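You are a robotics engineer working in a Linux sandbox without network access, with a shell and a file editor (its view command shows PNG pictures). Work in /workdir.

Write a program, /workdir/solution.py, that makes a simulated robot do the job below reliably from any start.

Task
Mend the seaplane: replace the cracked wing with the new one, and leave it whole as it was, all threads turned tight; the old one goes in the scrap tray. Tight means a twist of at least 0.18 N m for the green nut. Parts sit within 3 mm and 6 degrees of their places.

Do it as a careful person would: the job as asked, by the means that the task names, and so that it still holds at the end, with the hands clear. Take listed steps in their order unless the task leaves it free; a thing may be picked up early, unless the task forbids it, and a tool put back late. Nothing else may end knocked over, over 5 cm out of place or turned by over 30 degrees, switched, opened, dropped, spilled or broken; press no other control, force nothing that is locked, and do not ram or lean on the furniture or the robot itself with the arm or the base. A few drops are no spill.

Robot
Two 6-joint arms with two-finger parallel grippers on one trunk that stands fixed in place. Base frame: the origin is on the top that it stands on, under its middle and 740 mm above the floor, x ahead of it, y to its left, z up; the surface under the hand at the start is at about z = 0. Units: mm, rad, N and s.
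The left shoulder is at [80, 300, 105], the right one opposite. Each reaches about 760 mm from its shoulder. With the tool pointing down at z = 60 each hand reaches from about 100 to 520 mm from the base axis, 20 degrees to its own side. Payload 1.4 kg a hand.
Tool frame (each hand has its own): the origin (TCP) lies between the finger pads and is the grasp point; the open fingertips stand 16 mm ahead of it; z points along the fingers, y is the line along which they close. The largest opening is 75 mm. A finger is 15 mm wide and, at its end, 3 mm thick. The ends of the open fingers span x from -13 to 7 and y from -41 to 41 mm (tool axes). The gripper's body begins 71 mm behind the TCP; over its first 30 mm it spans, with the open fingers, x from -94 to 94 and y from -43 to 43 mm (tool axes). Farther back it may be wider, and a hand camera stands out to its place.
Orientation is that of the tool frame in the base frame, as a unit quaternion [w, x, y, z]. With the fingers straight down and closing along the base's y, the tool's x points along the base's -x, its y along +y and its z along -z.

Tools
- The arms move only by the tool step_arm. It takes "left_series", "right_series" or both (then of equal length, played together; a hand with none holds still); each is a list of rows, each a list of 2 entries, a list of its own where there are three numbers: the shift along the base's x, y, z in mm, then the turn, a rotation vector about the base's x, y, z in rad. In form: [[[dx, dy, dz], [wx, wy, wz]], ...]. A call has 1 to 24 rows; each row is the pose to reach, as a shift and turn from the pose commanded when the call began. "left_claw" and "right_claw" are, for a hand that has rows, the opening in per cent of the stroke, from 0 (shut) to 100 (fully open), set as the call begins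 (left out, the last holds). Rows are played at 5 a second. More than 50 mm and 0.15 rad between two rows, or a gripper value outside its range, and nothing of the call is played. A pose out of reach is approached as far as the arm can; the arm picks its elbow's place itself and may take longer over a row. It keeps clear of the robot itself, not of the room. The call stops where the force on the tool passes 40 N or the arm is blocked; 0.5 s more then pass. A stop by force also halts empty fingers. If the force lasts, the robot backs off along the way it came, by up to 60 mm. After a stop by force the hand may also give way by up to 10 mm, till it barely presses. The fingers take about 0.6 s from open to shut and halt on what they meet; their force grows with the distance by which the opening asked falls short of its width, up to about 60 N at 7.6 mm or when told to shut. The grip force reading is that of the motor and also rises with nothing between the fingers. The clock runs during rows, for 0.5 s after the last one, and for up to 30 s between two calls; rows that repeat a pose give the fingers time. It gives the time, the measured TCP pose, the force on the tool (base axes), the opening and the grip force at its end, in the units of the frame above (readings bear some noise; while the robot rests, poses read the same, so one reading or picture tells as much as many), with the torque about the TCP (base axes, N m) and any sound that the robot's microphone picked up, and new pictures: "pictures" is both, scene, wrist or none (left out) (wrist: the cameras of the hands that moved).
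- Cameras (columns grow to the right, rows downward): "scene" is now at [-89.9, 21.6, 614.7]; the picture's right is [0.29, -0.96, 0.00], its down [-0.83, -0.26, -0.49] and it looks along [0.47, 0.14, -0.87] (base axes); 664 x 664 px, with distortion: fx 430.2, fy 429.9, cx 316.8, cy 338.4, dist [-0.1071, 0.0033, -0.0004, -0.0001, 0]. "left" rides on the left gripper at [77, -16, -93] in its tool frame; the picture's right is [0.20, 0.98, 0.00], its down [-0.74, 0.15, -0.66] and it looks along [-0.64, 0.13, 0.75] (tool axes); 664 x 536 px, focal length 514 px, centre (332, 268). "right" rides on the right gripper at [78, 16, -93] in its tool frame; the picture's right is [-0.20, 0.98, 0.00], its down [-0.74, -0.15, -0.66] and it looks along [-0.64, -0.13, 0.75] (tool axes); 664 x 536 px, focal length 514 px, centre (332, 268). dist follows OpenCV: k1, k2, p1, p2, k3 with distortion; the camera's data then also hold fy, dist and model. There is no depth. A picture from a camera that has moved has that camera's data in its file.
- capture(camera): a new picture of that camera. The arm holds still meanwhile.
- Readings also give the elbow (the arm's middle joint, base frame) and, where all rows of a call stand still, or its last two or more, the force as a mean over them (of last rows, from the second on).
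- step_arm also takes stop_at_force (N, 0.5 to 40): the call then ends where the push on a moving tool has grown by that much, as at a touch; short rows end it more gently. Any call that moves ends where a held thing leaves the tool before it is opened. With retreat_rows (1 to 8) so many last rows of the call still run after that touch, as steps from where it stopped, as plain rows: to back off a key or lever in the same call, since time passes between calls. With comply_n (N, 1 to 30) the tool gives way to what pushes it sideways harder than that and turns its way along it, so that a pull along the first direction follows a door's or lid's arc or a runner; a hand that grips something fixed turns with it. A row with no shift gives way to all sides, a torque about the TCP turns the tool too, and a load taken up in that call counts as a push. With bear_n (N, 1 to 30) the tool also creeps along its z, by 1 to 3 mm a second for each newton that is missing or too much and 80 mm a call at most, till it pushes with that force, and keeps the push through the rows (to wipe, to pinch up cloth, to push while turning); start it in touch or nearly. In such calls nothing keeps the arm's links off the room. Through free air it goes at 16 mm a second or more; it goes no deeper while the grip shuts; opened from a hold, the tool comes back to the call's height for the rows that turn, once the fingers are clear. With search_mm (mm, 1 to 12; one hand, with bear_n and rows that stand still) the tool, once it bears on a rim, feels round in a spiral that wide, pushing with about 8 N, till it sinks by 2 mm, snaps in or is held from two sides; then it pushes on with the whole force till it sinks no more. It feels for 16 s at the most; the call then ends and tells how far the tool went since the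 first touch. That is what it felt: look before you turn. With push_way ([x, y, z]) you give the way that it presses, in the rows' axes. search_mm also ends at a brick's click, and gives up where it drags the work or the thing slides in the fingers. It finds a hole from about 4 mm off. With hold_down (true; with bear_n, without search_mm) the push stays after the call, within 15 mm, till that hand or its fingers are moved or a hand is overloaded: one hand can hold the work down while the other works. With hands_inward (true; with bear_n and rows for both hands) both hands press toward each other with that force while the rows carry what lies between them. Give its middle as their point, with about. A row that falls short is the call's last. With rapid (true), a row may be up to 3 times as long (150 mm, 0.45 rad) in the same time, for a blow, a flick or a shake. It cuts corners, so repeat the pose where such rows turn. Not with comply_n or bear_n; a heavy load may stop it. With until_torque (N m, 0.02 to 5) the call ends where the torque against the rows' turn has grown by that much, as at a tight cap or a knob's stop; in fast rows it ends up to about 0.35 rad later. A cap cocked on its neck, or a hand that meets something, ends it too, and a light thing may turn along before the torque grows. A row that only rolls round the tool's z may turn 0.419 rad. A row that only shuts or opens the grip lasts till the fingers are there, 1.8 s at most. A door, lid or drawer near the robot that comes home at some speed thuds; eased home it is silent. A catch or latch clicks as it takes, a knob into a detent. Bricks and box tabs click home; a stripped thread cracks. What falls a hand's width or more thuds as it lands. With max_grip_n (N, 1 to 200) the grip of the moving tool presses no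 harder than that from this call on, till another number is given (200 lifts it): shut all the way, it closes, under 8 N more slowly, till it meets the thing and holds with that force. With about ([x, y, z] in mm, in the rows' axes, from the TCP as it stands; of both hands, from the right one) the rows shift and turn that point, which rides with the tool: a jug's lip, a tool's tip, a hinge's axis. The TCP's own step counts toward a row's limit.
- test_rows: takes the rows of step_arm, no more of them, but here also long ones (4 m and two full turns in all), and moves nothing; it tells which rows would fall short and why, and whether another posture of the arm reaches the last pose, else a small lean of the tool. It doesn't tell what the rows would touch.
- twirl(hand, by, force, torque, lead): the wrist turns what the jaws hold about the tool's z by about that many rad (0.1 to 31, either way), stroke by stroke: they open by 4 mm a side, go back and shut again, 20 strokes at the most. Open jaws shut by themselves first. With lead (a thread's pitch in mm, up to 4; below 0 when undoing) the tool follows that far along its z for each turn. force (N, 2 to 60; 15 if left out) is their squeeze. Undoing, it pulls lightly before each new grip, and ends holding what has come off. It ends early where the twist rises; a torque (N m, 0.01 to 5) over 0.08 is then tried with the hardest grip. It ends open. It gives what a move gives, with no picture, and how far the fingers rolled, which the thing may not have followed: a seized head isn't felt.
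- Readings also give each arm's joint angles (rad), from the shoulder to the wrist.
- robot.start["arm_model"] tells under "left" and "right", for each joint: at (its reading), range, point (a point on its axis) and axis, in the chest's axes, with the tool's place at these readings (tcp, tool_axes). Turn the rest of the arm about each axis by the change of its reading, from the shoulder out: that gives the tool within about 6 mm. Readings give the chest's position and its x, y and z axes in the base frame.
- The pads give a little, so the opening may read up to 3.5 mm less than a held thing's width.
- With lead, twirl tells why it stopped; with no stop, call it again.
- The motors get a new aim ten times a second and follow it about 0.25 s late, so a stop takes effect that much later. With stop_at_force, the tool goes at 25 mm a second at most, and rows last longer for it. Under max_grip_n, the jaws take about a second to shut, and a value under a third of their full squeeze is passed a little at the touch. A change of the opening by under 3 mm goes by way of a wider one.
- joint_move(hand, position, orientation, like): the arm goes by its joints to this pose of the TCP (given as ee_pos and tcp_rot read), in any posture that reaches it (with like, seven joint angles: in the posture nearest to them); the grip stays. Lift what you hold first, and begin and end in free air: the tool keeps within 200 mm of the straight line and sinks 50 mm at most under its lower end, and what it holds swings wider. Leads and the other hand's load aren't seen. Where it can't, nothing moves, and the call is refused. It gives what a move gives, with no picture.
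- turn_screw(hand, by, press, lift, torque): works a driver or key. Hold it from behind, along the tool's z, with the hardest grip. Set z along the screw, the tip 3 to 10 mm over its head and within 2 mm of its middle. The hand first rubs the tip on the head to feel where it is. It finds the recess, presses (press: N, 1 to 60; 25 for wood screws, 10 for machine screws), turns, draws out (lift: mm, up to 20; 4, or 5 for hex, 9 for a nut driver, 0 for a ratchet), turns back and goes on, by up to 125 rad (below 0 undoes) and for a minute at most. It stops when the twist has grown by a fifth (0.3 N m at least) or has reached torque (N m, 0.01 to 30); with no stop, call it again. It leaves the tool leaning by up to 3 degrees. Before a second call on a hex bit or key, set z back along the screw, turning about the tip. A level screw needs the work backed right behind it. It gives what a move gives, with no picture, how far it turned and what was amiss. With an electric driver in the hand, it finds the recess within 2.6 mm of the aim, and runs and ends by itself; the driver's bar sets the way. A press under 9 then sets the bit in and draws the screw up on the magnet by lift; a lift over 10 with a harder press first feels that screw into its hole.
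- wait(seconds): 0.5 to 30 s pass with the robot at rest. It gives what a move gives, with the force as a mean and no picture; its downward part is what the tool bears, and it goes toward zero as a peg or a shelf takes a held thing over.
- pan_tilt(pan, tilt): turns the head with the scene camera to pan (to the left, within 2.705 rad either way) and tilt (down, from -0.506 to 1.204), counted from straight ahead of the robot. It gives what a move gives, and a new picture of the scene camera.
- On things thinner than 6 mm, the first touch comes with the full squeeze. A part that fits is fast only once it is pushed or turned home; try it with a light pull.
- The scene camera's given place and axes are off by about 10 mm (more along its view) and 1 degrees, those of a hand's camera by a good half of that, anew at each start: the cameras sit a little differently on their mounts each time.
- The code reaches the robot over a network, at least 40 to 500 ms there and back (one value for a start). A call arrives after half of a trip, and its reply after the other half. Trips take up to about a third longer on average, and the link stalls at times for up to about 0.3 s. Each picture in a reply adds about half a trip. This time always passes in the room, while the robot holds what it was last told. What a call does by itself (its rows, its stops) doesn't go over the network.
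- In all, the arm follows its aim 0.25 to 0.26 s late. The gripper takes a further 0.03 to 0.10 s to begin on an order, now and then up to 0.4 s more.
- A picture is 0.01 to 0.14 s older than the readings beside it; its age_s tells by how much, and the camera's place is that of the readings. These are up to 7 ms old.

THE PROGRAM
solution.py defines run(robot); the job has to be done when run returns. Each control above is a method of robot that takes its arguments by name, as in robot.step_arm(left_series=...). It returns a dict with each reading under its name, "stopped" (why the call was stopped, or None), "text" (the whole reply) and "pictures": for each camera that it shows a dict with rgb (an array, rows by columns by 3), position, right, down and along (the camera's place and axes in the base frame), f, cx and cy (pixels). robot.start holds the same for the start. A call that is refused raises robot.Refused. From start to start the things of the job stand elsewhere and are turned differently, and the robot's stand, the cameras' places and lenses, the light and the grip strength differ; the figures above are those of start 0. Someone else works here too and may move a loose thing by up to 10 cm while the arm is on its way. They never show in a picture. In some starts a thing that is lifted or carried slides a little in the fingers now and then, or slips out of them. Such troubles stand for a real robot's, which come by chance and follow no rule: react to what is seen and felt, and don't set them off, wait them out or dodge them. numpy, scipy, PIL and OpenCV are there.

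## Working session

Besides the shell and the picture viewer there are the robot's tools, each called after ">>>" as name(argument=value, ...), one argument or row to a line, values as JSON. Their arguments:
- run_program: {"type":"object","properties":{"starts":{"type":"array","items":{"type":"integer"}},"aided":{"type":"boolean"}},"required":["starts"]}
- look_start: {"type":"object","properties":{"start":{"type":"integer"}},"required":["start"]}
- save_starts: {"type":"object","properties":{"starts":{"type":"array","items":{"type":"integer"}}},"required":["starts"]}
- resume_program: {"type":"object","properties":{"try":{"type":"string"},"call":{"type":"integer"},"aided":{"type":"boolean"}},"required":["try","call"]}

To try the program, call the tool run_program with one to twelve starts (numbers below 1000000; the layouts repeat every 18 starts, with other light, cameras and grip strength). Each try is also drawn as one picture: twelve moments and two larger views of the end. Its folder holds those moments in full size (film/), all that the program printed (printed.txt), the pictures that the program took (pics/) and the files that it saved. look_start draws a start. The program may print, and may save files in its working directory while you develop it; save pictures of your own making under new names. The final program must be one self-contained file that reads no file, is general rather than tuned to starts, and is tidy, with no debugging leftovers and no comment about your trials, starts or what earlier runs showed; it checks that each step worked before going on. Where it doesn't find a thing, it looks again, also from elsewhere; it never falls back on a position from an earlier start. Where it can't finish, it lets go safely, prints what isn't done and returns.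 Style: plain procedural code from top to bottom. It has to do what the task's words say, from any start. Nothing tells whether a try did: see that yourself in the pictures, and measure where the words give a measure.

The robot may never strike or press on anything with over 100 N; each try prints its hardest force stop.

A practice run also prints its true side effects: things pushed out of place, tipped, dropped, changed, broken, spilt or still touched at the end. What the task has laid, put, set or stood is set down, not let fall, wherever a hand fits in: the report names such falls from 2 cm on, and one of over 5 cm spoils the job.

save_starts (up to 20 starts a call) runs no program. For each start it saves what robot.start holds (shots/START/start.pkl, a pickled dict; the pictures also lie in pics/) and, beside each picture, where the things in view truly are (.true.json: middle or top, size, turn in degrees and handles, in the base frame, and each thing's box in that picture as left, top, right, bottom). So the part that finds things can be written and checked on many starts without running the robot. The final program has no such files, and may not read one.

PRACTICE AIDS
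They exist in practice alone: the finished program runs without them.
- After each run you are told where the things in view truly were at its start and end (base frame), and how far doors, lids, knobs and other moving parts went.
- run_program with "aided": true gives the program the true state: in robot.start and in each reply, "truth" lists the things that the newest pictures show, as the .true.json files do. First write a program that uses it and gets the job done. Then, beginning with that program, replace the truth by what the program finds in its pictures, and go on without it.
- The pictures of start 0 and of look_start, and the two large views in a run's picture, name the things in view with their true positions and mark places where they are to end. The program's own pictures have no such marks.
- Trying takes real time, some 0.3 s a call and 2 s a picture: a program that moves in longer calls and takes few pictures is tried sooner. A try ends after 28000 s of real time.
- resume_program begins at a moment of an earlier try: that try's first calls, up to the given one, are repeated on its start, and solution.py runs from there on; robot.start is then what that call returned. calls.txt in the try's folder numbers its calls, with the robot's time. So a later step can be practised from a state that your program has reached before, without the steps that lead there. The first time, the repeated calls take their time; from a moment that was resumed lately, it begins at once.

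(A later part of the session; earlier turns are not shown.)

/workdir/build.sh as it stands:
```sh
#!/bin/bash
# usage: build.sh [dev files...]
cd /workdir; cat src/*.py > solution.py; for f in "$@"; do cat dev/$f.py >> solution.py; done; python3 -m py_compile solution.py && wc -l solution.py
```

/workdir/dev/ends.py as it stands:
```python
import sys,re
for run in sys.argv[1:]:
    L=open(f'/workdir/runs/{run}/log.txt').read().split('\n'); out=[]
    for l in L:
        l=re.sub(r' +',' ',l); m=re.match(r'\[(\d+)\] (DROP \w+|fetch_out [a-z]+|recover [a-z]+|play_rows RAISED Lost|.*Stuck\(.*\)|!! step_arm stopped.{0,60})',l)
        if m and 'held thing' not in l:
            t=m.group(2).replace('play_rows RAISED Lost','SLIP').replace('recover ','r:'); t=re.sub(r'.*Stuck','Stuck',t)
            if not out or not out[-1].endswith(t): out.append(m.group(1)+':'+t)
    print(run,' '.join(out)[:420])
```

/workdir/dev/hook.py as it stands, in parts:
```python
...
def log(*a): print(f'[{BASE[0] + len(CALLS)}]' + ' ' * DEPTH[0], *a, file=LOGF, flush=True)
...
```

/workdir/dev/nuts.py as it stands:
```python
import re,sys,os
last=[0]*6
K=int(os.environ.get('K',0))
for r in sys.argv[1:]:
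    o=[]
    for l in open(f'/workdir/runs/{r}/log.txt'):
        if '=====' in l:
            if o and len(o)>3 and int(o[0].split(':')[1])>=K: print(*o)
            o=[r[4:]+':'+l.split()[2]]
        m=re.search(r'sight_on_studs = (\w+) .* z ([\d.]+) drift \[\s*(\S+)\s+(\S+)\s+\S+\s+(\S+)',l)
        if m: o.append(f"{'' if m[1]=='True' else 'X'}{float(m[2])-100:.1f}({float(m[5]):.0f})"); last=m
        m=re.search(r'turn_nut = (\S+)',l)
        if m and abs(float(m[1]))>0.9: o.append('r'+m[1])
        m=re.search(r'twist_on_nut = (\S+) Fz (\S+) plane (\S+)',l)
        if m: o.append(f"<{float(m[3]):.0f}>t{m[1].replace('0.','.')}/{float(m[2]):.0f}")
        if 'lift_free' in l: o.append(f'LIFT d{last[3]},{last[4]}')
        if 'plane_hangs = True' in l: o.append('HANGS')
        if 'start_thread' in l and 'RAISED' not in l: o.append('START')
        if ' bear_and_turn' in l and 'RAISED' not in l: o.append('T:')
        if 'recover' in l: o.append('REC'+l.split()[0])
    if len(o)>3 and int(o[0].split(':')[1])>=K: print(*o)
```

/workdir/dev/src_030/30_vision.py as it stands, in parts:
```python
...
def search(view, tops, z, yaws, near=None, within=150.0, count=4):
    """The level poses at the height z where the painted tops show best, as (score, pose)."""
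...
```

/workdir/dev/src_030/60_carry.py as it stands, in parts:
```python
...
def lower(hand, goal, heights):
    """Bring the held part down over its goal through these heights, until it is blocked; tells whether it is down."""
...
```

>>> run_program(
  starts=[100,101,102,107,109,112,104,117,106,105,110,116],
  aided=true,
)

```text
start 100: the program ran to its end; ended at 1548 s after 659 calls; force stops 0; side effects: none; picture: runs/030_start100/film.png
truly, at the start (base frame, mm): seaplane body middle [210.0, 30.0, 70.0], turned -93.0 degrees; new wing middle [326.0, 206.0, 19.0], turned -18.0 degrees; cabin block middle [177.0, 32.0, 100.0], turned -93.0 degrees; yellow wing middle [177.0, 32.0, 123.0], turned -93.0 degrees; green nut middle [179.0, 65.0, 136.0], turned -93.0 degrees; green nut middle [175.0, -1.0, 136.0], turned -93.0 degrees; cracked wing middle [177.0, 32.0, 77.0], turned -93.0 degrees; scrap top [355.0, -270.0, 4.0], turned -90.0 degrees; scrap tray middle [355.0, -270.0, 14.0], turned -90.0 degrees; wing rest middle [326.0, 206.0, 7.0], turned -108.0 degrees; seaplane leaflet middle [604.0, 52.0, 133.0], turned -95.0 degrees
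truly, at the end (base frame, mm): seaplane body middle [210.0, 22.0, 70.0], turned -103.0 degrees; new wing middle [178.0, 30.0, 77.0], turned -104.0 degrees; cabin block middle [178.0, 29.0, 100.0], turned -104.0 degrees; yellow wing middle [178.0, 29.0, 123.0], turned -102.0 degrees; green nut middle [185.0, 62.0, 136.0], turned -22.0 degrees; green nut middle [170.0, -3.0, 136.0], turned 63.0 degrees; cracked wing middle [361.0, -273.0, 9.0], turned 180.0 degrees; scrap top [357.0, -278.0, 4.0], turned -90.0 degrees; scrap tray middle [357.0, -278.0, 14.0], turned -90.0 degrees; wing rest middle [326.0, 206.0, 7.0], turned -108.0 degrees

start 101: the program ran to its end; ended at 1319 s after 658 calls; force stops 0; side effects: none; picture: runs/030_start101/film.png
truly, at the start (base frame, mm): seaplane body middle [197.0, 64.0, 70.0], turned -93.0 degrees; new wing middle [376.0, 278.0, 19.0], turned -7.0 degrees; cabin block middle [164.0, 66.0, 100.0], turned -93.0 degrees; yellow wing middle [164.0, 66.0, 123.0], turned -93.0 degrees; green nut middle [166.0, 99.0, 136.0], turned -93.0 degrees; green nut middle [162.0, 33.0, 136.0], turned -93.0 degrees; cracked wing middle [164.0, 66.0, 77.0], turned -93.0 degrees; scrap top [355.0, -170.0, 4.0], turned -90.0 degrees; wing rest middle [376.0, 278.0, 7.0], turned -97.0 degrees; scrap tray middle [355.0, -170.0, 14.0], turned -90.0 degrees; seaplane leaflet middle [637.0, 100.0, 133.0], turned -92.0 degrees
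truly, at the end (base frame, mm): seaplane body middle [197.0, 62.0, 70.0], turned -99.0 degrees; new wing middle [164.0, 67.0, 77.0], turned -100.0 degrees; cabin block middle [164.0, 67.0, 100.0], turned -100.0 degrees; yellow wing middle [164.0, 67.0, 123.0], turned -99.0 degrees; green nut middle [170.0, 100.0, 136.0], turned -29.0 degrees; green nut middle [159.0, 35.0, 136.0], turned 67.0 degrees; cracked wing middle [358.0, -179.0, 9.0], turned -179.0 degrees; scrap top [356.0, -178.0, 4.0], turned -90.0 degrees; wing rest middle [376.0, 278.0, 7.0], turned -97.0 degrees; scrap tray middle [356.0, -178.0, 14.0], turned -90.0 degrees

start 102: the program ran to its end; ended at 1453 s after 648 calls; force stops 0; side effects: none; picture: runs/030_start102/film.png
truly, at the start (base frame, mm): seaplane body middle [197.0, 22.0, 70.0], turned -103.0 degrees; new wing middle [300.0, 247.0, 19.0], turned 9.0 degrees; cabin block middle [165.0, 29.0, 100.0], turned -103.0 degrees; yellow wing middle [165.0, 29.0, 123.0], turned -103.0 degrees; green nut middle [172.0, 62.0, 136.0], turned -103.0 degrees; green nut middle [157.0, -3.0, 136.0], turned -103.0 degrees; cracked wing middle [165.0, 29.0, 77.0], turned -103.0 degrees; scrap top [305.0, -220.0, 4.0], turned -90.0 degrees; wing rest middle [300.0, 247.0, 7.0], turned -81.0 degrees; scrap tray middle [305.0, -220.0, 14.0], turned -90.0 degrees; seaplane leaflet middle [564.0, 129.0, 133.0], turned -88.0 degrees
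truly, at the end (base frame, mm): seaplane body middle [201.0, 22.0, 70.0], turned -113.0 degrees; new wing middle [170.0, 35.0, 77.0], turned -114.0 degrees; cabin block middle [170.0, 35.0, 100.0], turned -114.0 degrees; yellow wing middle [170.0, 36.0, 123.0], turned -112.0 degrees; green nut middle [183.0, 66.0, 136.0], turned -13.0 degrees; green nut middle [158.0, 5.0, 136.0], turned -4.0 degrees; cracked wing middle [309.0, -226.0, 9.0], turned 179.0 degrees; scrap top [306.0, -225.0, 4.0], turned -90.0 degrees; wing rest middle [300.0, 247.0, 7.0], turned -81.0 degrees; scrap tray middle [306.0, -225.0, 14.0], turned -90.0 degrees; seaplane leaflet middle [564.0, 129.0, 133.0], turned -88.0 degrees

start 107: the program ran to its end; ended at 1457 s after 706 calls; force stops 0; side effects: none; picture: runs/030_start107/film.png
truly, at the start (base frame, mm): seaplane body middle [242.0, 20.0, 70.0], turned -126.0 degrees; new wing middle [325.0, 260.0, 19.0], turned 18.0 degrees; cabin block middle [215.0, 39.0, 100.0], turned -126.0 degrees; yellow wing middle [215.0, 39.0, 123.0], turned -126.0 degrees; green nut middle [235.0, 66.0, 136.0], turned -126.0 degrees; green nut middle [196.0, 13.0, 136.0], turned -126.0 degrees; cracked wing middle [215.0, 39.0, 77.0], turned -126.0 degrees; scrap top [355.0, -220.0, 4.0], turned -90.0 degrees; wing rest middle [325.0, 260.0, 7.0], turned -72.0 degrees; scrap tray middle [355.0, -220.0, 14.0], turned -90.0 degrees; seaplane leaflet middle [646.0, -28.0, 133.0], turned -92.0 degrees
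truly, at the end (base frame, mm): seaplane body middle [246.0, 15.0, 70.0], turned -135.0 degrees; new wing middle [223.0, 39.0, 77.0], turned -135.0 degrees; cabin block middle [223.0, 39.0, 100.0], turned -135.0 degrees; yellow wing middle [222.0, 39.0, 123.0], turned -134.0 degrees; green nut middle [246.0, 62.0, 136.0], turned -47.0 degrees; green nut middle [199.0, 15.0, 136.0], turned 8.0 degrees; cracked wing middle [366.0, -217.0, 9.0], turned 178.0 degrees; scrap top [356.0, -214.0, 4.0], turned -90.0 degrees; wing rest middle [325.0, 259.0, 7.0], turned -72.0 degrees; scrap tray middle [356.0, -214.0, 14.0], turned -90.0 degrees

start 109: the program ran to its end; ended at 1837 s after 749 calls; force stops 0; side effects: none; picture: runs/030_start109/film.png
truly, at the start (base frame, mm): seaplane body middle [213.0, -7.0, 70.0], turned -91.0 degrees; new wing middle [233.0, 191.0, 19.0], turned 5.0 degrees; cabin block middle [180.0, -6.0, 100.0], turned -91.0 degrees; yellow wing middle [180.0, -6.0, 123.0], turned -91.0 degrees; green nut middle [181.0, 27.0, 136.0], turned -91.0 degrees; green nut middle [179.0, -39.0, 136.0], turned -91.0 degrees; cracked wing middle [180.0, -6.0, 77.0], turned -91.0 degrees; scrap top [355.0, -220.0, 4.0], turned -90.0 degrees; scrap tray middle [355.0, -220.0, 14.0], turned -90.0 degrees; wing rest middle [233.0, 191.0, 7.0], turned -85.0 degrees; seaplane leaflet middle [663.0, -27.0, 133.0], turned -90.0 degrees
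truly, at the end (base frame, mm): seaplane body middle [215.0, -13.0, 70.0], turned -102.0 degrees; new wing middle [183.0, -7.0, 77.0], turned -103.0 degrees; cabin block middle [183.0, -6.0, 100.0], turned -103.0 degrees; yellow wing middle [182.0, -6.0, 123.0], turned -102.0 degrees; green nut middle [190.0, 26.0, 136.0], turned 0.0 degrees; green nut middle [176.0, -38.0, 136.0], turned -30.0 degrees; cracked wing middle [363.0, -219.0, 9.0], turned 179.0 degrees; scrap top [355.0, -220.0, 4.0], turned -90.0 degrees; scrap tray middle [355.0, -220.0, 14.0], turned -90.0 degrees; wing rest middle [233.0, 191.0, 7.0], turned -85.0 degrees

start 112: the program ran to its end; ended at 1605 s after 690 calls; force stops 0; side effects: none; picture: runs/030_start112/film.png
truly, at the start (base frame, mm): seaplane body middle [233.0, -64.0, 70.0], turned -126.0 degrees; new wing middle [189.0, 152.0, 19.0], turned 7.0 degrees; cabin block middle [206.0, -45.0, 100.0], turned -126.0 degrees; yellow wing middle [206.0, -45.0, 123.0], turned -126.0 degrees; green nut middle [226.0, -18.0, 136.0], turned -126.0 degrees; green nut middle [187.0, -71.0, 136.0], turned -126.0 degrees; cracked wing middle [206.0, -45.0, 77.0], turned -126.0 degrees; scrap top [305.0, -320.0, 4.0], turned -90.0 degrees; scrap tray middle [305.0, -320.0, 14.0], turned -90.0 degrees; wing rest middle [189.0, 152.0, 7.0], turned -83.0 degrees; seaplane leaflet middle [606.0, -68.0, 133.0], turned -89.0 degrees
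truly, at the end (base frame, mm): seaplane body middle [224.0, -69.0, 70.0], turned -137.0 degrees; new wing middle [201.0, -44.0, 77.0], turned -138.0 degrees; cabin block middle [202.0, -44.0, 100.0], turned -138.0 degrees; yellow wing middle [202.0, -44.0, 123.0], turned -136.0 degrees; green nut middle [226.0, -22.0, 136.0], turned -135.0 degrees; green nut middle [178.0, -67.0, 136.0], turned -96.0 degrees; cracked wing middle [311.0, -321.0, 9.0], turned 179.0 degrees; scrap top [305.0, -325.0, 4.0], turned -90.0 degrees; scrap tray middle [305.0, -325.0, 14.0], turned -90.0 degrees; wing rest middle [189.0, 152.0, 7.0], turned -83.0 degrees

start 104: the program ran to its end; ended at 1483 s after 666 calls; force stops 0; side effects: none; picture: runs/030_start104/film.png
truly, at the start (base frame, mm): seaplane body middle [295.0, 88.0, 70.0], turned -55.0 degrees; new wing middle [300.0, 299.0, 19.0], turned -9.0 degrees; cabin block middle [267.0, 69.0, 100.0], turned -55.0 degrees; yellow wing middle [267.0, 69.0, 123.0], turned -55.0 degrees; green nut middle [248.0, 96.0, 136.0], turned -55.0 degrees; green nut middle [286.0, 42.0, 136.0], turned -55.0 degrees; cracked wing middle [267.0, 69.0, 77.0], turned -55.0 degrees; scrap top [355.0, -170.0, 4.0], turned -90.0 degrees; wing rest middle [300.0, 299.0, 7.0], turned -99.0 degrees; scrap tray middle [355.0, -170.0, 14.0], turned -90.0 degrees; seaplane leaflet middle [651.0, 123.0, 133.0], turned -89.0 degrees
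truly, at the end (base frame, mm): seaplane body middle [299.0, 84.0, 70.0], turned -63.0 degrees; new wing middle [269.0, 68.0, 77.0], turned -64.0 degrees; cabin block middle [270.0, 68.0, 100.0], turned -64.0 degrees; yellow wing middle [269.0, 69.0, 123.0], turned -62.0 degrees; green nut middle [254.0, 98.0, 136.0], turned -4.0 degrees; green nut middle [284.0, 39.0, 136.0], turned 122.0 degrees; cracked wing middle [360.0, -166.0, 9.0], turned 1.0 degrees; scrap top [355.0, -166.0, 4.0], turned -90.0 degrees; wing rest middle [300.0, 299.0, 7.0], turned -99.0 degrees; scrap tray middle [355.0, -166.0, 14.0], turned -90.0 degrees

start 117: the program ran to its end; ended at 1540 s after 741 calls; force stops 0; side effects: none; picture: runs/030_start117/film.png
truly, at the start (base frame, mm): seaplane body middle [285.0, 0.0, 70.0], turned -76.0 degrees; new wing middle [325.0, 165.0, 19.0], turned 8.0 degrees; cabin block middle [253.0, -8.0, 100.0], turned -76.0 degrees; yellow wing middle [253.0, -8.0, 123.0], turned -76.0 degrees; green nut middle [245.0, 24.0, 136.0], turned -76.0 degrees; green nut middle [261.0, -40.0, 136.0], turned -76.0 degrees; cracked wing middle [253.0, -8.0, 77.0], turned -76.0 degrees; scrap top [355.0, -270.0, 4.0], turned -90.0 degrees; scrap tray middle [355.0, -270.0, 14.0], turned -90.0 degrees; wing rest middle [325.0, 165.0, 7.0], turned -82.0 degrees; seaplane leaflet middle [637.0, -55.0, 133.0], turned -90.0 degrees
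truly, at the end (base frame, mm): seaplane body middle [286.0, -4.0, 70.0], turned -87.0 degrees; new wing middle [252.0, -5.0, 77.0], turned -88.0 degrees; cabin block middle [253.0, -6.0, 100.0], turned -88.0 degrees; yellow wing middle [253.0, -6.0, 123.0], turned -86.0 degrees; green nut middle [251.0, 27.0, 136.0], turned 7.0 degrees; green nut middle [255.0, -39.0, 136.0], turned -37.0 degrees; cracked wing middle [366.0, -270.0, 9.0], turned -2.0 degrees; scrap top [355.0, -270.0, 4.0], turned -90.0 degrees; scrap tray middle [355.0, -270.0, 14.0], turned -90.0 degrees; wing rest middle [325.0, 165.0, 7.0], turned -82.0 degrees

start 106: the program ran to its end; ended at 1337 s after 688 calls; force stops 0; side effects: none; picture: runs/030_start106/film.png
truly, at the start (base frame, mm): seaplane body middle [339.0, 93.0, 70.0], turned -129.0 degrees; new wing middle [285.0, 331.0, 19.0], turned -20.0 degrees; cabin block middle [313.0, 114.0, 100.0], turned -129.0 degrees; yellow wing middle [313.0, 114.0, 123.0], turned -129.0 degrees; green nut middle [333.0, 140.0, 136.0], turned -129.0 degrees; green nut middle [292.0, 88.0, 136.0], turned -129.0 degrees; cracked wing middle [313.0, 114.0, 77.0], turned -129.0 degrees; scrap top [305.0, -120.0, 4.0], turned -90.0 degrees; wing rest middle [285.0, 331.0, 7.0], turned -110.0 degrees; scrap tray middle [305.0, -120.0, 14.0], turned -90.0 degrees; seaplane leaflet middle [602.0, 63.0, 133.0], turned -89.0 degrees
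truly, at the end (base frame, mm): seaplane body middle [340.0, 94.0, 70.0], turned -131.0 degrees; new wing middle [315.0, 115.0, 77.0], turned 49.0 degrees; cabin block middle [315.0, 115.0, 100.0], turned -131.0 degrees; yellow wing middle [315.0, 116.0, 123.0], turned -130.0 degrees; green nut middle [337.0, 140.0, 136.0], turned -115.0 degrees; green nut middle [293.0, 91.0, 136.0], turned -104.0 degrees; cracked wing middle [310.0, -118.0, 9.0], turned -180.0 degrees; scrap top [306.0, -121.0, 4.0], turned -90.0 degrees; wing rest middle [285.0, 331.0, 7.0], turned -110.0 degrees; scrap tray middle [306.0, -121.0, 14.0], turned -90.0 degrees

start 105: the program ran to its end; ended at 1645 s after 837 calls; force stops 0; side effects: none; picture: runs/030_start105/film.png
truly, at the start (base frame, mm): seaplane body middle [384.0, -106.0, 70.0], turned -101.0 degrees; new wing middle [221.0, 155.0, 19.0], turned 0.0 degrees; cabin block middle [352.0, -100.0, 100.0], turned -101.0 degrees; yellow wing middle [352.0, -100.0, 123.0], turned -101.0 degrees; green nut middle [358.0, -67.0, 136.0], turned -101.0 degrees; green nut middle [346.0, -132.0, 136.0], turned -101.0 degrees; cracked wing middle [352.0, -100.0, 77.0], turned -101.0 degrees; scrap top [355.0, -270.0, 4.0], turned -90.0 degrees; scrap tray middle [355.0, -270.0, 14.0], turned -90.0 degrees; wing rest middle [221.0, 155.0, 7.0], turned -90.0 degrees; seaplane leaflet middle [646.0, -41.0, 133.0], turned -94.0 degrees
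truly, at the end (base frame, mm): seaplane body middle [382.0, -111.0, 70.0], turned -106.0 degrees; new wing middle [350.0, -101.0, 77.0], turned -107.0 degrees; cabin block middle [350.0, -101.0, 100.0], turned -107.0 degrees; yellow wing middle [350.0, -101.0, 123.0], turned -105.0 degrees; green nut middle [359.0, -70.0, 136.0], turned 76.0 degrees; green nut middle [341.0, -133.0, 136.0], turned -1.0 degrees; cracked wing middle [365.0, -269.0, 9.0], turned -177.0 degrees; scrap top [355.0, -270.0, 4.0], turned -90.0 degrees; scrap tray middle [355.0, -270.0, 14.0], turned -90.0 degrees; wing rest middle [221.0, 155.0, 7.0], turned -90.0 degrees

start 110: the program ran to its end; ended at 1441 s after 708 calls; force stops 0; side effects: none; picture: runs/030_start110/film.png
truly, at the start (base frame, mm): seaplane body middle [282.0, -35.0, 70.0], turned -117.0 degrees; new wing middle [251.0, 180.0, 19.0], turned 9.0 degrees; cabin block middle [253.0, -20.0, 100.0], turned -117.0 degrees; yellow wing middle [253.0, -20.0, 123.0], turned -117.0 degrees; green nut middle [268.0, 10.0, 136.0], turned -117.0 degrees; green nut middle [238.0, -49.0, 136.0], turned -117.0 degrees; cracked wing middle [253.0, -20.0, 77.0], turned -117.0 degrees; scrap top [355.0, -270.0, 4.0], turned -90.0 degrees; scrap tray middle [355.0, -270.0, 14.0], turned -90.0 degrees; wing rest middle [251.0, 180.0, 7.0], turned -81.0 degrees; seaplane leaflet middle [639.0, -60.0, 133.0], turned -89.0 degrees
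truly, at the end (base frame, mm): seaplane body middle [272.0, -41.0, 70.0], turned -125.0 degrees; new wing middle [245.0, -22.0, 77.0], turned -125.0 degrees; cabin block middle [245.0, -21.0, 100.0], turned -126.0 degrees; yellow wing middle [244.0, -21.0, 123.0], turned -125.0 degrees; green nut middle [264.0, 5.0, 136.0], turned -99.0 degrees; green nut middle [226.0, -49.0, 136.0], turned 6.0 degrees; cracked wing middle [357.0, -273.0, 9.0], turned 180.0 degrees; scrap top [355.0, -270.0, 4.0], turned -90.0 degrees; scrap tray middle [355.0, -270.0, 14.0], turned -90.0 degrees; wing rest middle [251.0, 180.0, 7.0], turned -81.0 degrees

start 116: the program ran to its end; ended at 1468 s after 699 calls; force stops 0; side effects: none; picture: runs/030_start116/film.png
truly, at the start (base frame, mm): seaplane body middle [279.0, -62.0, 70.0], turned -116.0 degrees; new wing middle [223.0, 144.0, 19.0], turned 6.0 degrees; cabin block middle [249.0, -47.0, 100.0], turned -116.0 degrees; yellow wing middle [249.0, -47.0, 123.0], turned -116.0 degrees; green nut middle [264.0, -18.0, 136.0], turned -116.0 degrees; green nut middle [234.0, -77.0, 136.0], turned -116.0 degrees; cracked wing middle [249.0, -47.0, 77.0], turned -116.0 degrees; scrap top [355.0, -270.0, 4.0], turned -90.0 degrees; scrap tray middle [355.0, -270.0, 14.0], turned -90.0 degrees; wing rest middle [223.0, 144.0, 7.0], turned -84.0 degrees; seaplane leaflet middle [615.0, 67.0, 133.0], turned -82.0 degrees
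truly, at the end (base frame, mm): seaplane body middle [267.0, -73.0, 70.0], turned -126.0 degrees; new wing middle [240.0, -52.0, 77.0], turned -126.0 degrees; cabin block middle [240.0, -52.0, 100.0], turned -126.0 degrees; yellow wing middle [240.0, -53.0, 123.0], turned -125.0 degrees; green nut middle [260.0, -26.0, 136.0], turned -34.0 degrees; green nut middle [221.0, -80.0, 136.0], turned 6.0 degrees; cracked wing middle [363.0, -269.0, 9.0], turned -177.0 degrees; scrap top [355.0, -270.0, 4.0], turned -90.0 degrees; scrap tray middle [355.0, -270.0, 14.0], turned -90.0 degrees; wing rest middle [223.0, 144.0, 7.0], turned -84.0 degrees
```

```bash
cd /workdir && python3 dev/ends.py 030 2>&1 | cut -c1-220 | head -60; K=8 python3 dev/nuts.py 030 | cut -c1-220 | head -40; cat runs/030_start100/printed.txt; ls runs/030_start100 | grep -v '^f[0-9]' | head -40
```

```text
Traceback (most recent call last):
  File "/workdir/dev/ends.py", line 3, in <module>
    L=open(f'/workdir/runs/{run}/log.txt').read().split('\n'); out=[]
      ~~~~^^^^^^^^^^^^^^^^^^^^^^^^^^^^^^^^
FileNotFoundError: [Errno 2] No such file or directory: '/workdir/runs/030/log.txt'
calls.pkl
calls.txt
film
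film.png
fits.pkl
job0.pkl
job1.pkl
job10.pkl
job11.pkl
job12.pkl
job13.pkl
job14.pkl
job15.pkl
job16.pkl
job17.pkl
job2.pkl
job3.pkl
job4.pkl
job5.pkl
job6.pkl
job7.pkl
job8.pkl
job9.pkl
log.txt
pics
printed.txt
solution.pyTraceback (most recent call last):
  File "/workdir/dev/nuts.py", line 6, in <module>
    for l in open(f'/workdir/runs/{r}/log.txt'):
             ~~~~^^^^^^^^^^^^^^^^^^^^^^^^^^^^^^
FileNotFoundError: [Errno 2] No such file or directory: '/workdir/runs/030/log.txt'
```

View /workdir/runs/030_start101/film.png

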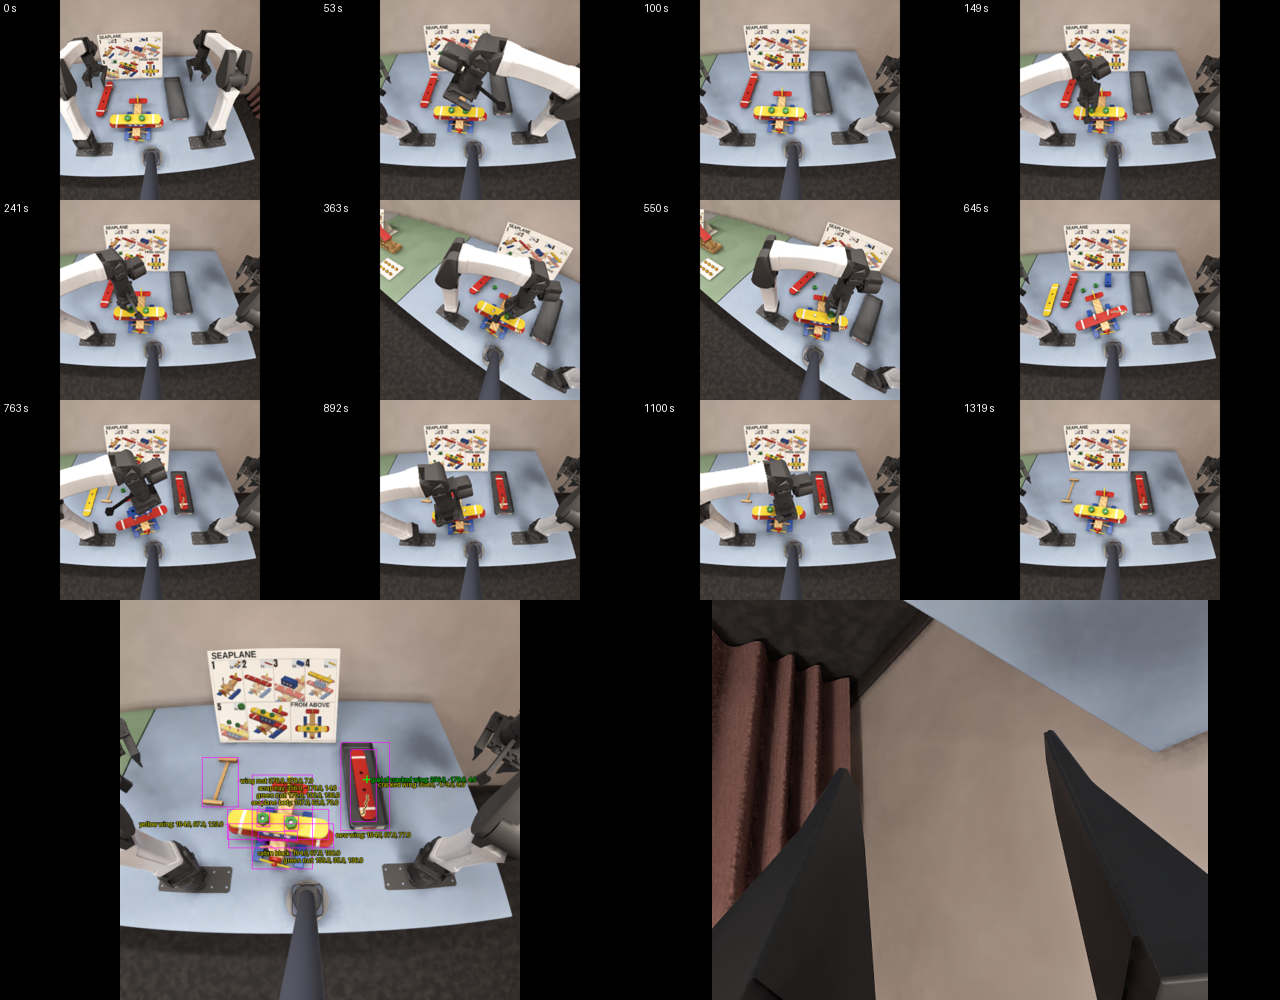

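```bash
cd /workdir && R=$(cd runs; ls -d 030_*); python3 dev/ends.py $R 2>&1 | cut -c1-260 | head -60; K=6 python3 dev/nuts.py $R | cut -c1-220 | head -60
```

```text
030_start100 390:r:first
030_start101 
030_start102 
030_start104 
030_start105 528:r:first
030_start106 505:r:second
030_start107 501:r:second
030_start109 273:SLIP 273:r:cabin 312:SLIP 312:r:cracked 360:SLIP 360:r:new 426:SLIP 426:r:yellow 439:SLIP 439:r:yellow
030_start110 
030_start112 340:r:cabin
030_start116 
030_start117 
start100:10 START REC[390] START LIFT d4.1,-1.8 47.0(5) 45.9(1) 44.9(0) 43.8(-0) 42.8(-0) 41.9(0) 40.9(-0) 40.0(-1) 39.0(-1) 38.0(-0) 37.0(-0)
start100:11 START LIFT d-0.6,1.2 47.1(-7) 46.1(-8) 45.1(-7) 44.1(-7) 43.2(-7) 42.2(-7) 41.2(-7) 40.2(-8) 39.2(-7) 38.2(-7) 37.2(-7)
start100:13 36.6(9) T: 36.6(9) <9>t-.01/15 <9>t-.02/12 <9>t.00/10 <9>t-.01/10 <9>t-.03/11 <9>t-.04/9 <9>t-.01/11 <9>t.03/11 <9>t.20/11 <9>t.40/11 <8>t.37/10 36.1(1)
start100:14 36.5(1) T: 36.4(1) <1>t.04/16 <0>t.10/12 <0>t-.05/7 <0>t.10/10 <0>t.33/8 <-1>t.25/9 <-2>t.35/12 36.1(-10)
start101:8 LIFT d10.8,-8.7 LIFT d10.8,-8.7 0.0(24)
start101:10 START LIFT d11.3,-9.5 47.0(24) 45.9(20) 44.9(14) 43.9(11) 42.9(10) 41.9(8) 40.9(7) 39.9(7) 38.9(6) 37.9(6) 36.9(5)
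start101:11 START LIFT d-14.,4.6 46.9(5) 45.8(4) 44.8(3) 43.7(3) 42.7(4) 41.7(4) 40.7(3) 39.7(2) 38.8(1) 37.8(1)
start101:13 36.6(9) T: 36.6(10) <10>t.02/15 <9>t.09/10 <10>t-.12/12 <9>t.08/12 <9>t-.00/13 <9>t-.09/12 <9>t.07/14 <10>t.01/10 <9>t.07/13 <9>t-.06/11 <9>t.09/10 <10>t.18/9 <9>t.21/14 <9>t.33/10 <9>t.41/14 <7>t.48/12 36.0(
start101:14 36.8(-1) T: 36.9(-1) <-1>t-.04/15 <-1>t-.07/10 <-1>t.01/10 <-1>t.02/11 <-1>t-.02/11 <-1>t-.07/11 <-1>t.05/10 <-1>t.03/13 <-1>t.00/9 <-1>t.05/12 <-1>t.03/13 <-1>t.06/14 <-1>t.04/13 <-1>t.10/11 <-1>t.14/8 <-1>t
start102:10 START LIFT d16.2,-6.7 46.9(17) 45.8(10) 44.8(7) 43.8(3) 42.8(1) 41.8(-0) 40.8(-0) 39.8(0) 38.8(0) 37.9(0) 36.9(-1)
start102:11 START LIFT d-4.7,3.5 46.8(-1) 45.7(-1) 44.7(0) 43.6(1) 42.6(1) 41.6(1) 40.6(1) 39.7(1) 38.7(1) 37.7(1)
start102:13 36.6(10) T: 36.6(10) <10>t.03/16 <10>t-.04/12 <9>t.03/11 <9>t.00/11 <9>t-.01/10 <10>t-.08/10 <10>t-.04/9 <9>t-.02/11 <10>t.07/11 <10>t.04/10 <9>t.06/11 <9>t.14/9 <9>t.35/13 <9>t.34/10 <7>t.57/10 36.1(0)
start102:14 36.8(0) T: 36.8(0) <0>t.05/14 <0>t-.06/12 <0>t-.14/8 <0>t.03/11 <0>t-.02/10 <0>t.09/10 <0>t.05/12 <0>t.04/11 <0>t.05/12 <0>t-.00/11 <0>t.05/12 <0>t.08/9 <0>t.06/11 <0>t.20/7 <-0>t.11/10 <-1>t.21/11 <-4>t.17/1
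start104:10 START LIFT d3.4,-5.9 47.0(7) 46.0(5) 44.9(2) 43.9(-0) 42.9(-1) 41.9(-2) 41.0(-2) 40.0(-3) 39.0(-3) 38.0(-3) 37.0(-4)
start104:11 START LIFT d-8.9,5.6 47.2(-3) 46.4(-3) 45.7(-5) 45.0(-5) 44.3(-5) 43.7(-4) 43.0(-3) 42.3(-3) 41.7(-3) 41.0(-3) 40.4(-3) 39.7(-3) 39.1(-3) 38.4(-3) 37.8(-4) 37.1(-4)
start104:13 36.5(9) T: 36.5(10) <10>t.08/15 <10>t.02/14 <9>t.06/14 <9>t.05/11 <9>t-.02/11 <10>t.03/11 <9>t.05/13 <10>t.07/13 <9>t.15/10 <9>t.11/8 <9>t.30/12 <9>t.56/9 <7>t.38/15 36.0(-0)
start104:14 36.5(-0) T: 36.4(-0) <-0>t-.20/10 <0>t-.06/10 <-0>t-.04/10 <-0>t-.02/13 <-0>t.03/11 <-0>t.03/10 <-0>t.03/14 <-0>t.13/13 <-1>t.15/13 <-0>t.22/14 <-1>t.38/14 <-1>t.42/13 36.0(-8)
start105:7 LIFT d5.6,0.5 LIFT d5.6,0.5 -23.0(2)
start105:10 START LIFT d5.7,1.7 REC[528] START LIFT d5.7,1.7 47.2(1) 46.5(-1) 45.8(-1) 45.1(-1) 44.4(-1) 43.7(-3) 43.1(-4) 42.4(-4) 41.8(-4) 41.1(-4) 40.4(-5) 39.8(-5) 39.1(-6) 38.4(-6) 37.8(-6) 37.1(-6)
start105:11 START LIFT d-9.,-6.9 47.0(-12) 45.9(-11) 44.9(-11) 43.8(-10) 42.8(-10) 41.7(-10) 40.7(-10) 39.7(-9) 38.7(-10) 37.7(-10)
start105:13 36.4(9) T: 36.5(9) <9>t-.22/11 <9>t-.10/10 <9>t.01/12 <9>t-.11/11 <9>t.04/10 <9>t.02/13 <9>t.04/13 <9>t.05/10 <9>t.02/11 <9>t.14/16 <9>t.12/11 <9>t.26/14 <9>t.44/11 <9>t.35/13 36.0(2)
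start105:14 36.6(3) T: 36.6(3) <3>t.01/14 <2>t.05/12 <2>t-.05/9 <2>t-.12/10 <3>t.00/11 <2>t-.08/10 <2>t.06/11 <2>t.04/9 <2>t-.03/10 <2>t-.02/10 <2>t.05/10 <2>t-.04/11 <2>t.07/13 <2>t.08/12 <2>t.17/13 <2>t.04/13 <2>t.17/1
start106:10 START LIFT d7.8,1. 47.2(6) 46.1(-1) 45.1(-3) 44.2(-4) 43.2(-5) 42.2(-5) 41.3(-5) 40.3(-6) 39.3(-6) 38.3(-7) 37.2(-7)
start106:11 START REC[505] START LIFT d-9.8,0.9 47.2(-10) 46.2(-10) 45.1(-11) 44.1(-11) 43.2(-11) 42.2(-11) 41.1(-11) 40.1(-11) 39.1(-11) 38.1(-11) 37.1(-11)
start106:13 36.5(9) T: 36.5(9) <9>t-.09/13 <9>t-.11/10 <9>t-.06/10 <9>t-.06/11 <9>t-.23/9 <8>t-.12/9 <9>t-.00/10 <9>t.09/9 <8>t.33/12 <8>t.44/11 <8>t.40/11 36.1(2)
start106:14 36.4(3) T: 36.3(2) <2>t-.04/13 <3>t.04/11 <2>t.08/14 <2>t.06/12 <2>t.07/12 <3>t.10/8 <3>t.09/11 <2>t.11/13 <3>t.17/14 <3>t.40/10 <3>t.60/11 <2>t.57/12 35.9(-2)
start107:8 LIFT d9.9,-4.9 LIFT d9.9,-4.9 0.0(10)
start107:10 START LIFT d10.1,-4.8 46.8(11) 45.7(8) 44.7(5) 43.7(3) 42.7(1) 41.7(-0) 40.7(-2) 39.7(-3) 38.7(-3) 37.8(-4)
start107:11 START REC[501] START LIFT d-12.4,-2.2 LIFT d-12.4,-2.2 46.8(-10) 45.7(-10) 44.6(-10) 43.6(-10) 42.5(-10) 41.5(-11) 40.5(-11) 39.5(-11) 38.5(-11) 37.5(-10)
start107:13 36.8(9) T: 36.8(9) <9>t-.04/12 <9>t-.03/9 <9>t-.02/11 <9>t.02/11 <9>t.05/12 <9>t.02/12 <9>t.01/10 <9>t.06/11 <9>t-.03/9 <9>t.05/12 <9>t.03/10 <9>t.08/10 <9>t.05/9 <9>t.03/9 <9>t.08/10 <9>t.05/10 <9>t.04/11 <9
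start107:14 36.6(2) T: 36.6(2) <2>t-.05/14 <3>t-.09/9 <3>t.06/11 <3>t-.01/10 <3>t-.00/11 <3>t.05/12 <3>t.04/11 <3>t.02/11 <3>t.04/11 <3>t.04/13 <3>t.05/10 <3>t.04/11 <3>t.05/12 <3>t-.03/11 <3>t.06/12 <3>t.10/11 <3>t.09/1
start109:7 LIFT d3.1,0.1 REC[360] LIFT d3.1,0.1 -23.0(9)
start109:9 LIFT d2.2,-9.1 REC[426] LIFT d2.2,-9.1 LIFT d2.2,-9.1 REC[439] LIFT d2.2,-9.1 23.0(9)
start109:10 START LIFT d2.4,-9.2 46.9(8) 45.9(6) 44.8(2) 43.8(1) 42.8(-0) 41.9(-1) 40.9(-1) 39.9(-1) 39.0(-0) 38.0(-1) 37.0(-1)
start109:11 START LIFT d-6.7,2.1 46.9(-7) 45.9(-7) 44.8(-7) 43.8(-7) 42.8(-7) 41.8(-7) 40.8(-7) 39.9(-7) 38.9(-7) 37.9(-7) 36.9(-7)
start109:13 36.5(9) T: 36.5(9) <9>t-.00/15 <9>t-.04/9 <9>t-.05/14 <9>t.04/13 <9>t.01/14 <9>t.06/16 <9>t.08/11 <9>t.14/11 <9>t.25/15 <8>t.39/11 <7>t.49/13 36.1(0)
start109:14 36.5(0) T: 36.5(0) <0>t-.05/12 <0>t.02/14 <0>t-.10/11 <0>t-.02/10 <-0>t-.16/11 <0>t.00/11 <-0>t.11/10 <-0>t.08/12 <-0>t.18/13 <-0>t.39/13 <-1>t.44/11 <-4>t.59/12 36.1(-11)
start110:10 START LIFT d4.4,-3.1 47.5(8) 46.8(6) 46.1(5) 45.4(4) 44.7(1) 44.1(1) 43.4(0) 42.7(0) 42.1(-0) 41.4(-2) 40.7(-2) 40.0(-2) 39.4(-3) 38.7(-4) 38.0(-5) 37.4(-5)
start110:11 START LIFT d-10.1,-10.1 46.9(-9) 45.8(-8) 44.8(-8) 43.8(-8) 42.8(-8) 41.8(-8) 40.8(-7) 39.8(-6) 38.8(-6) 37.8(-5)
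start110:13 36.7(10) T: 36.7(10) <10>t-.08/16 <10>t.03/11 <10>t-.08/9 <9>t.07/10 <10>t.07/14 <9>t-.08/10 <9>t.04/11 <9>t.02/10 <9>t.05/12 <9>t.07/12 <9>t.09/14 <9>t.23/14 <9>t.34/13 <8>t.55/13 <6>t.35/11 36.1(-1)
start110:14 36.8(-1) T: 36.8(-1) <-1>t-.01/13 <-1>t-.07/9 <-1>t-.05/11 <-1>t-.18/10 <-1>t.04/14 <-1>t.05/11 <-1>t-.16/10 <-1>t.02/10 <-1>t.05/12 <-1>t.06/11 <-1>t.08/10 <-1>t.13/14 <-1>t.02/13 <-1>t.02/13 <-1>t.18/13 <-1
start112:8 REC[340] LIFT d5.7,4.1 0.0(7)
start112:10 START LIFT d5.6,4. 47.1(0) 46.3(-0) 45.5(-1) 44.4(-4) 43.8(-4) 42.8(-5) 41.8(-5) 40.7(-5) 39.8(-6) 38.8(-6) 37.8(-6) 36.8(-7)
start112:11 START LIFT d-5.3,-4.7 46.7(-19) 45.5(-19) 44.4(-20) 43.4(-21) 42.4(-20) 41.4(-20) 40.3(-21) 39.4(-22) 38.4(-22) 37.4(-23)
start112:13 36.6(9) T: 36.6(9) <9>t-.09/11 <9>t.01/12 <9>t.01/13 <9>t-.00/10 <9>t-.01/10 <9>t-.02/8 <9>t-.01/9 <9>t.00/12 <9>t.04/14 <9>t-.05/13 <9>t.02/9 <9>t.03/10 <9>t.09/9 <9>t.01/13 <9>t.06/11 <9>t.11/12 <9>t.23/16 
start112:14 37.5(-3) T: 37.3(-3) <-3>t-.02/12 <-3>t-.16/7 <-3>t.01/11 <-3>t.01/9 <-3>t.01/9 <-3>t-.12/9 <-3>t.03/7 <-3>t-.04/12 <-3>t-.00/10 <-3>t.05/14 <-3>t-.06/9 <-3>t.04/12 <-3>t-.05/9 <-3>t.06/12 <-3>t.10/11 <-3>t.0
start116:10 START LIFT d1.8,-2. 47.2(9) 46.3(8) 45.6(7) 44.9(6) 44.3(6) 43.6(6) 43.0(6) 42.3(6) 41.6(6) 40.9(6) 40.3(4) 39.6(3) 39.0(2) 38.3(2) 37.3(-1)
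start116:11 START LIFT d-7.7,-17.2 46.7(-3) 45.6(-4) 44.5(-5) 43.4(-5) 42.4(-6) 41.4(-6) 40.4(-6) 39.4(-6) 38.4(-6) 37.4(-7)
start116:13 36.7(10) T: 36.7(10) <10>t-.01/12 <10>t.00/11 <10>t.03/9 <10>t-.03/9 <10>t-.06/11 <10>t.03/12 <10>t.03/12 <10>t.09/13 <10>t.01/12 <10>t.04/11 <10>t-.07/14 <10>t-.03/12 <10>t.04/13 <10>t.10/13 <10>t-.07/14 <10
start116:14 36.5(-0) T: 36.5(-0) <-0>t-.09/11 <0>t-.09/11 <-0>t-.11/10 <-0>t-.01/10 <-0>t-.02/10 <-0>t.00/13 <-0>t-.03/11 <0>t.04/10 <-0>t-.05/10 <-0>t.02/11 <0>t.03/12 <-0>t.04/10 <-0>t.08/12 <-0>t.07/13 <-0>t.11/9 <-0>
start117:10 START LIFT d15.8,-2.5 47.3(18) 46.6(13) 45.8(10) 45.2(7) 44.5(5) 43.9(5) 43.2(3) 42.6(2) 41.9(2) 41.3(2) 40.6(1) 39.9(1) 39.0(1) 37.9(1) 37.0(-0)
start117:11 START LIFT d-11.4,7.7 47.2(-1) 46.5(-2) 45.7(-2) 45.0(-3) 44.4(-3) 43.7(-4) 43.0(-5) 42.3(-5) 41.7(-5) 41.0(-6) 40.3(-6) 39.7(-6) 39.0(-6) 38.3(-7) 37.7(-7) 36.9(-7)
start117:13 36.4(9) T: 36.4(9) <9>t-.07/11 <9>t-.09/11 <9>t-.28/10 <9>t-.04/10 <9>t.11/13 <9>t-.02/10 <9>t.01/12 <9>t.09/13 <9>t.18/10 <9>t.37/10 <9>t.41/12 <4>t.47/11 36.0(-0)
start117:14 36.4(-0) T: 36.4(-0) <-0>t-.14/11 <-1>t-.02/12 <-0>t-.16/9 <-1>t-.00/14 <-0>t.05/12 <-1>t.01/12 <-1>t-.02/10 <-1>t.02/13 <-1>t.00/9 <-1>t.08/12 <-1>t.08/13 <-0>t.10/14 <-1>t.13/12 <-1>t.13/10 <-1>t.20/11 <-1>
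```

```bash
cd /workdir && cat dev/lg.sh; awk '/===== 5/,/===== 6/' runs/030_start101/log.txt | grep -v 'fit#' | cut -c1-230
```

```text
#!/bin/bash
# lg.sh RUN from to [grep -v pattern]
awk -v a=$2 -v b=$3 '{n=substr($1,2,length($1)-2)+0; if($1 ~ /^\[[0-9]+\]$/ && n>=a && n<=b) print}' /workdir/runs/$1/log.txt | grep -v "${4:-zzzz}" | sed -E 's/ +/ /g; s/\[ /[/g; s/play_rows = False/mv/; s/ sd \[.*//; s/\(\(0.00.*//' | cut -c1-${W:-170}
[283] ===== 5 scrap cracked wing sim 636.6 real 1140
[285] play_rows = False n25 l [ 280.1  466.1  189.7 -146.3   24.7] F[2.1 1.7 2.4] Mz -0.08 w58.6 err[ 0.1 -0.5  1.1  0.2] spare 23
[286] find_furniture = True 
[286] take_for cracked wing . ((0.00,left,[  0.   -0.   13.5 180.    0. ]),(0.00,right,[  0.   -0.   13.5 180.    0. ]),(0.00,left,[-0.  -0.  13.5 -0.   0. ]),(0.00,right,[-0.  -0.  13.5 -0.   0. ]),(6.00,left,[  1.7  -0.   14.  1
[286]  take cracked wing . ((0.00,left,[  0.   -0.   13.5 180.    0. ]),(0.00,right,[  0.   -0.   13.5 180.    0. ]),(0.00,left,[-0.  -0.  13.5 -0.   0. ]),(0.00,right,[-0.  -0.  13.5 -0.   0. ]),(6.00,left,[  1.7  -0.   14.  180.
[286]   grasp cracked wing . ((0.00,left,[  0.   -0.   13.5 180.    0. ]),(0.00,right,[  0.   -0.   13.5 180.    0. ]),(0.00,left,[-0.  -0.  13.5 -0.   0. ]),(0.00,right,[-0.  -0.  13.5 -0.   0. ]),(6.00,left,[  1.7  -0.   14.  18
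[286]    choose_grip = (right,[ 4.9 -0.  14.4 -0.  18. ]) 
[288]    play_rows = False n31 r [155.7  55.1 167.3 -67.7  18. ] F[0.  1.8 1.5] Mz -0.03 w65.0 err[-0.8  0.5 -1.6  0.2] spare 12
[288]    look_at = 0.72 
[289]    play_rows = False n8 r [156.5  54.5 105.8 -67.6  17.9] F[-0.7 -2.3 -1. ] Mz 0.00 w65.0 err[ 0.1 -0.7 -0.6  0.1] spare 26
[289]    look_at = 1.11 
[290]    play_rows = False n4 r [157.3  55.3  91.5 -67.4  18.1] F[0.8 1.  1.1] Mz -0.02 w65.0 err[0.  0.7 0.1 0.1] spare 30
[291]     play_rows = False n3 r [157.5  54.7  90.5 -67.5  18.3] F[-0.3 -0.4  0.2] Mz -0.02 w47.4 err[ 0.2 -0.5 -1.   0.3] spare 30
[291]    close_on = True r [157.5  54.7  90.5 -67.5  18.3] F[-0.3 -0.4  0.2] Mz -0.02 w47.4
[291]   lift_free right cracked wing 77.00
[292]    play_rows = False n3 r [157.   54.6  97.9 -67.6  18.3] F[ 0.1 -0.4 -1.5] Mz 0.02 w47.4 err[-0.3 -0.  -1.7  0.4] spare 28
[293]    play_rows = False n5 r [157.2  54.1 113.3 -67.6  18.1] F[ 0.1  0.3 -1.5] Mz 0.02 w47.4 err[-0.1 -0.6 -3.3  0.6] spare 24
[294]    play_rows = False n5 r [157.1  53.8 129.3 -67.6  18.1] F[-1.4 -2.9 -3. ] Mz -0.02 w47.4 err[-0.2 -0.9 -4.3  0.6] spare 20
[295]    play_rows = False n5 r [156.8  53.8 148.7 -67.4  18.3] F[-0.4 -1.  -1.3] Mz 0.02 w47.4 err[-0.5 -0.9 -1.9  0.4] spare 16
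[296]    play_rows = False n5 r [157.2  52.1 166.4 -67.5  18.4] F[-1.8 -2.3 -2.1] Mz -0.01 w47.4 err[-0.1 -2.6 -1.2  0.3] spare 12
[296] lay_down right [ 362.5 -165.     9.  -178.     0. ]
[297]   TRUTH {'seaplane b': [(185, 67, 70, -69, 0)], 'cracked wi': [(355, -172, 50, -180, 1)]}
[297]  play_rows = False n24 r [ 356.6 -166.6   64.2 -178.    17.7] F[ 0.5 -0.1 -0.9] Mz 0.01 w47.4 err[-1.2 -1.4 -3.3  0.7] spare 40
[297]  check_grip = True 
[297]  lower right [ 362.5 -165.     9.  -178.     0. ] (30,18,6,-2)
[298]   play_rows = False n5 r [ 358.4 -166.6   50.4 -177.6   18.1] F[ 1.1  1.4 -0.1] Mz -0.09 w47.4 err[-0.6 -1.2 -1.2  0.3] spare 44
[299]   play_rows = False n5 r [ 359.3 -166.6   39.7 -177.7   18.2] F[-0.4  1.2  0.2] Mz 0.00 w47.4 err[ 0.3 -1.2  0.1  0.3] spare 47
[300]   play_rows = False n5 r [ 358.8 -166.9   27.6 -177.7   18.2] F[ 0.4 -0.1  0.2] Mz 0.00 w47.4 err[-0.2 -1.5  0.   0.3] spare 49
[301]   play_rows = False n5 r [ 359.2 -166.8   22.9 -177.8   18.3] F[ 0.  -0.3  4.8] Mz -0.02 w47.4 err[ 0.3 -1.4  3.3  0.3] spare 51
[302]  play_rows = False n3 r [ 359.5 -166.4   23.2 -177.8   18.4] F[1.  0.6 2.1] Mz -0.02 w65.3 err[ 0.5 -0.9  3.5  0.4] spare 51
[303]  play_rows = False n3 r [ 360.8 -165.8   57.3 -177.6   18.5] F[-0.5 -0.3 -0.9] Mz -0.03 w65.2 err[ 1.2  0.6 -0.9  0.1] spare 43
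[304]    TRUTH {'cracked wi': [(358, -179, 9, -179, 0)], 'scrap tray': [(356, -178, 14, -90, 0)]}
[304]   play_rows = False n1 r [ 360.9 -165.8   57.2 -177.7   18.5] F[ 0.6  0.5 -0.3] Mz -0.03 w65.2 err[ 0.   0.  -0.1  0. ] spare 43
[304]   sight_part = True 
[304]  look_at = 8.99 
[305] play_rows = False n17 r [ 297.7 -462.2  193.5  142.9   27.6] F[ 2.8 -1.2  3.1] Mz -0.06 w65.2 err[ 1.5  0.3 -0.5  0.3] spare 23
[306] find_furniture = True 
[306] ===== 6 gather sim 687.5 real 1195
```

```bash
cd /workdir && cat dev/ends.py; cat > dev/t31.py <<'EOF'
import glob,re
for f in sorted(glob.glob('/workdir/runs/0[12]*/log.txt')+glob.glob('/workdir/runs/03*/log.txt')):
    L=open(f).read().split('\n'); secs=[]; 
    for l in L:
        if '=====' in l: secs.append([l])
        elif secs: secs[-1].append(l)
    for s in secs:
        if not re.search('scrap|put_on',s[0]): continue
        idx=[i for i,l in enumerate(s) if ('left the' in l or 'slip' in l.lower() or 'DROP' in l) ]
        if idx and not any('lift_free' in l for l in s[idx[-1]+2:] if 'RAISED' not in l) and not any('Traceback' in l for l in s):
            print(f.split('/')[-2], s[0][:50], '|', s[idx[-1]][:150]); 
            for l in s[max(0,idx[-1]-4):idx[-1]+30]:
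                if 'TRUTH' in l or 'play_rows' in l: print('     ',re.sub(' +',' ',l)[:170])
EOF
python3 dev/t31.py | head -60; grep -h -A1 '!!' runs/030_start109/log.txt | cut -c1-250 | head -20
```

```text
import sys,re
for run in sys.argv[1:]:
    L=open(f'/workdir/runs/{run}/log.txt').read().split('\n'); out=[]
    for l in L:
        l=re.sub(r' +',' ',l); m=re.match(r'\[(\d+)\] (DROP \w+|fetch_out [a-z]+|recover [a-z]+|play_rows RAISED Lost|.*Stuck\(.*\)|!! step_arm stopped.{0,60})',l)
        if m and 'held thing' not in l:
            t=m.group(2).replace('play_rows RAISED Lost','SLIP').replace('recover ','r:'); t=re.sub(r'.*Stuck','Stuck',t)
            if not out or not out[-1].endswith(t): out.append(m.group(1)+':'+t)
    print(run,' '.join(out)[:420])
[273]     !! step_arm stopped in row 2 (right hand): the held thing left the tool; the commanded pose is now the measured one | stopped in row 2 (right hand): the held thing left the tool; the commanded pose is now the measured one
[273]    play_rows RAISED Lost('cabin')
--
[312]   !! step_arm stopped in row 8 (right hand): the held thing left the tool; the commanded pose is now the measured one | stopped in row 8 (right hand): the held thing left the tool; the commanded pose is now the measured one
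[312]   TRUTH {'seaplane b': [(213, -8, 70, -87, 0)], 'cracked wi': [(185, -9, 140, -85, 43)]}
--
[360]    !! step_arm stopped in row 10 (left hand): the held thing left the tool; the commanded pose is now the measured one | stopped in row 10 (left hand): the held thing left the tool; the commanded pose is now the measured one
[360]    TRUTH {'new wing': [(212, 97, 15, -4, 25)]}
--
[426]    !! step_arm stopped in row 15 (right hand): the held thing left the tool; the commanded pose is now the measured one | stopped in row 15 (right hand): the held thing left the tool; the commanded pose is now the measured one
[426]    TRUTH {'yellow win': [(329, -185, 30, -146, 11)], 'green nut': [(259, 279, 8, -60, 0), (399, -91, 8, 179, 0)], 'cracked wi': [(363, -219, 9, 180, 180)]}
--
[439]     !! step_arm stopped in row 5 (right hand): the held thing left the tool; the commanded pose is now the measured one | stopped in row 5 (right hand): the held thing left the tool; the commanded pose is now the measured one
[439]    play_rows RAISED Lost('yellow wing')
```

```bash
cd /workdir && ./build.sh hook drop
```

```text
2307 solution.py
```

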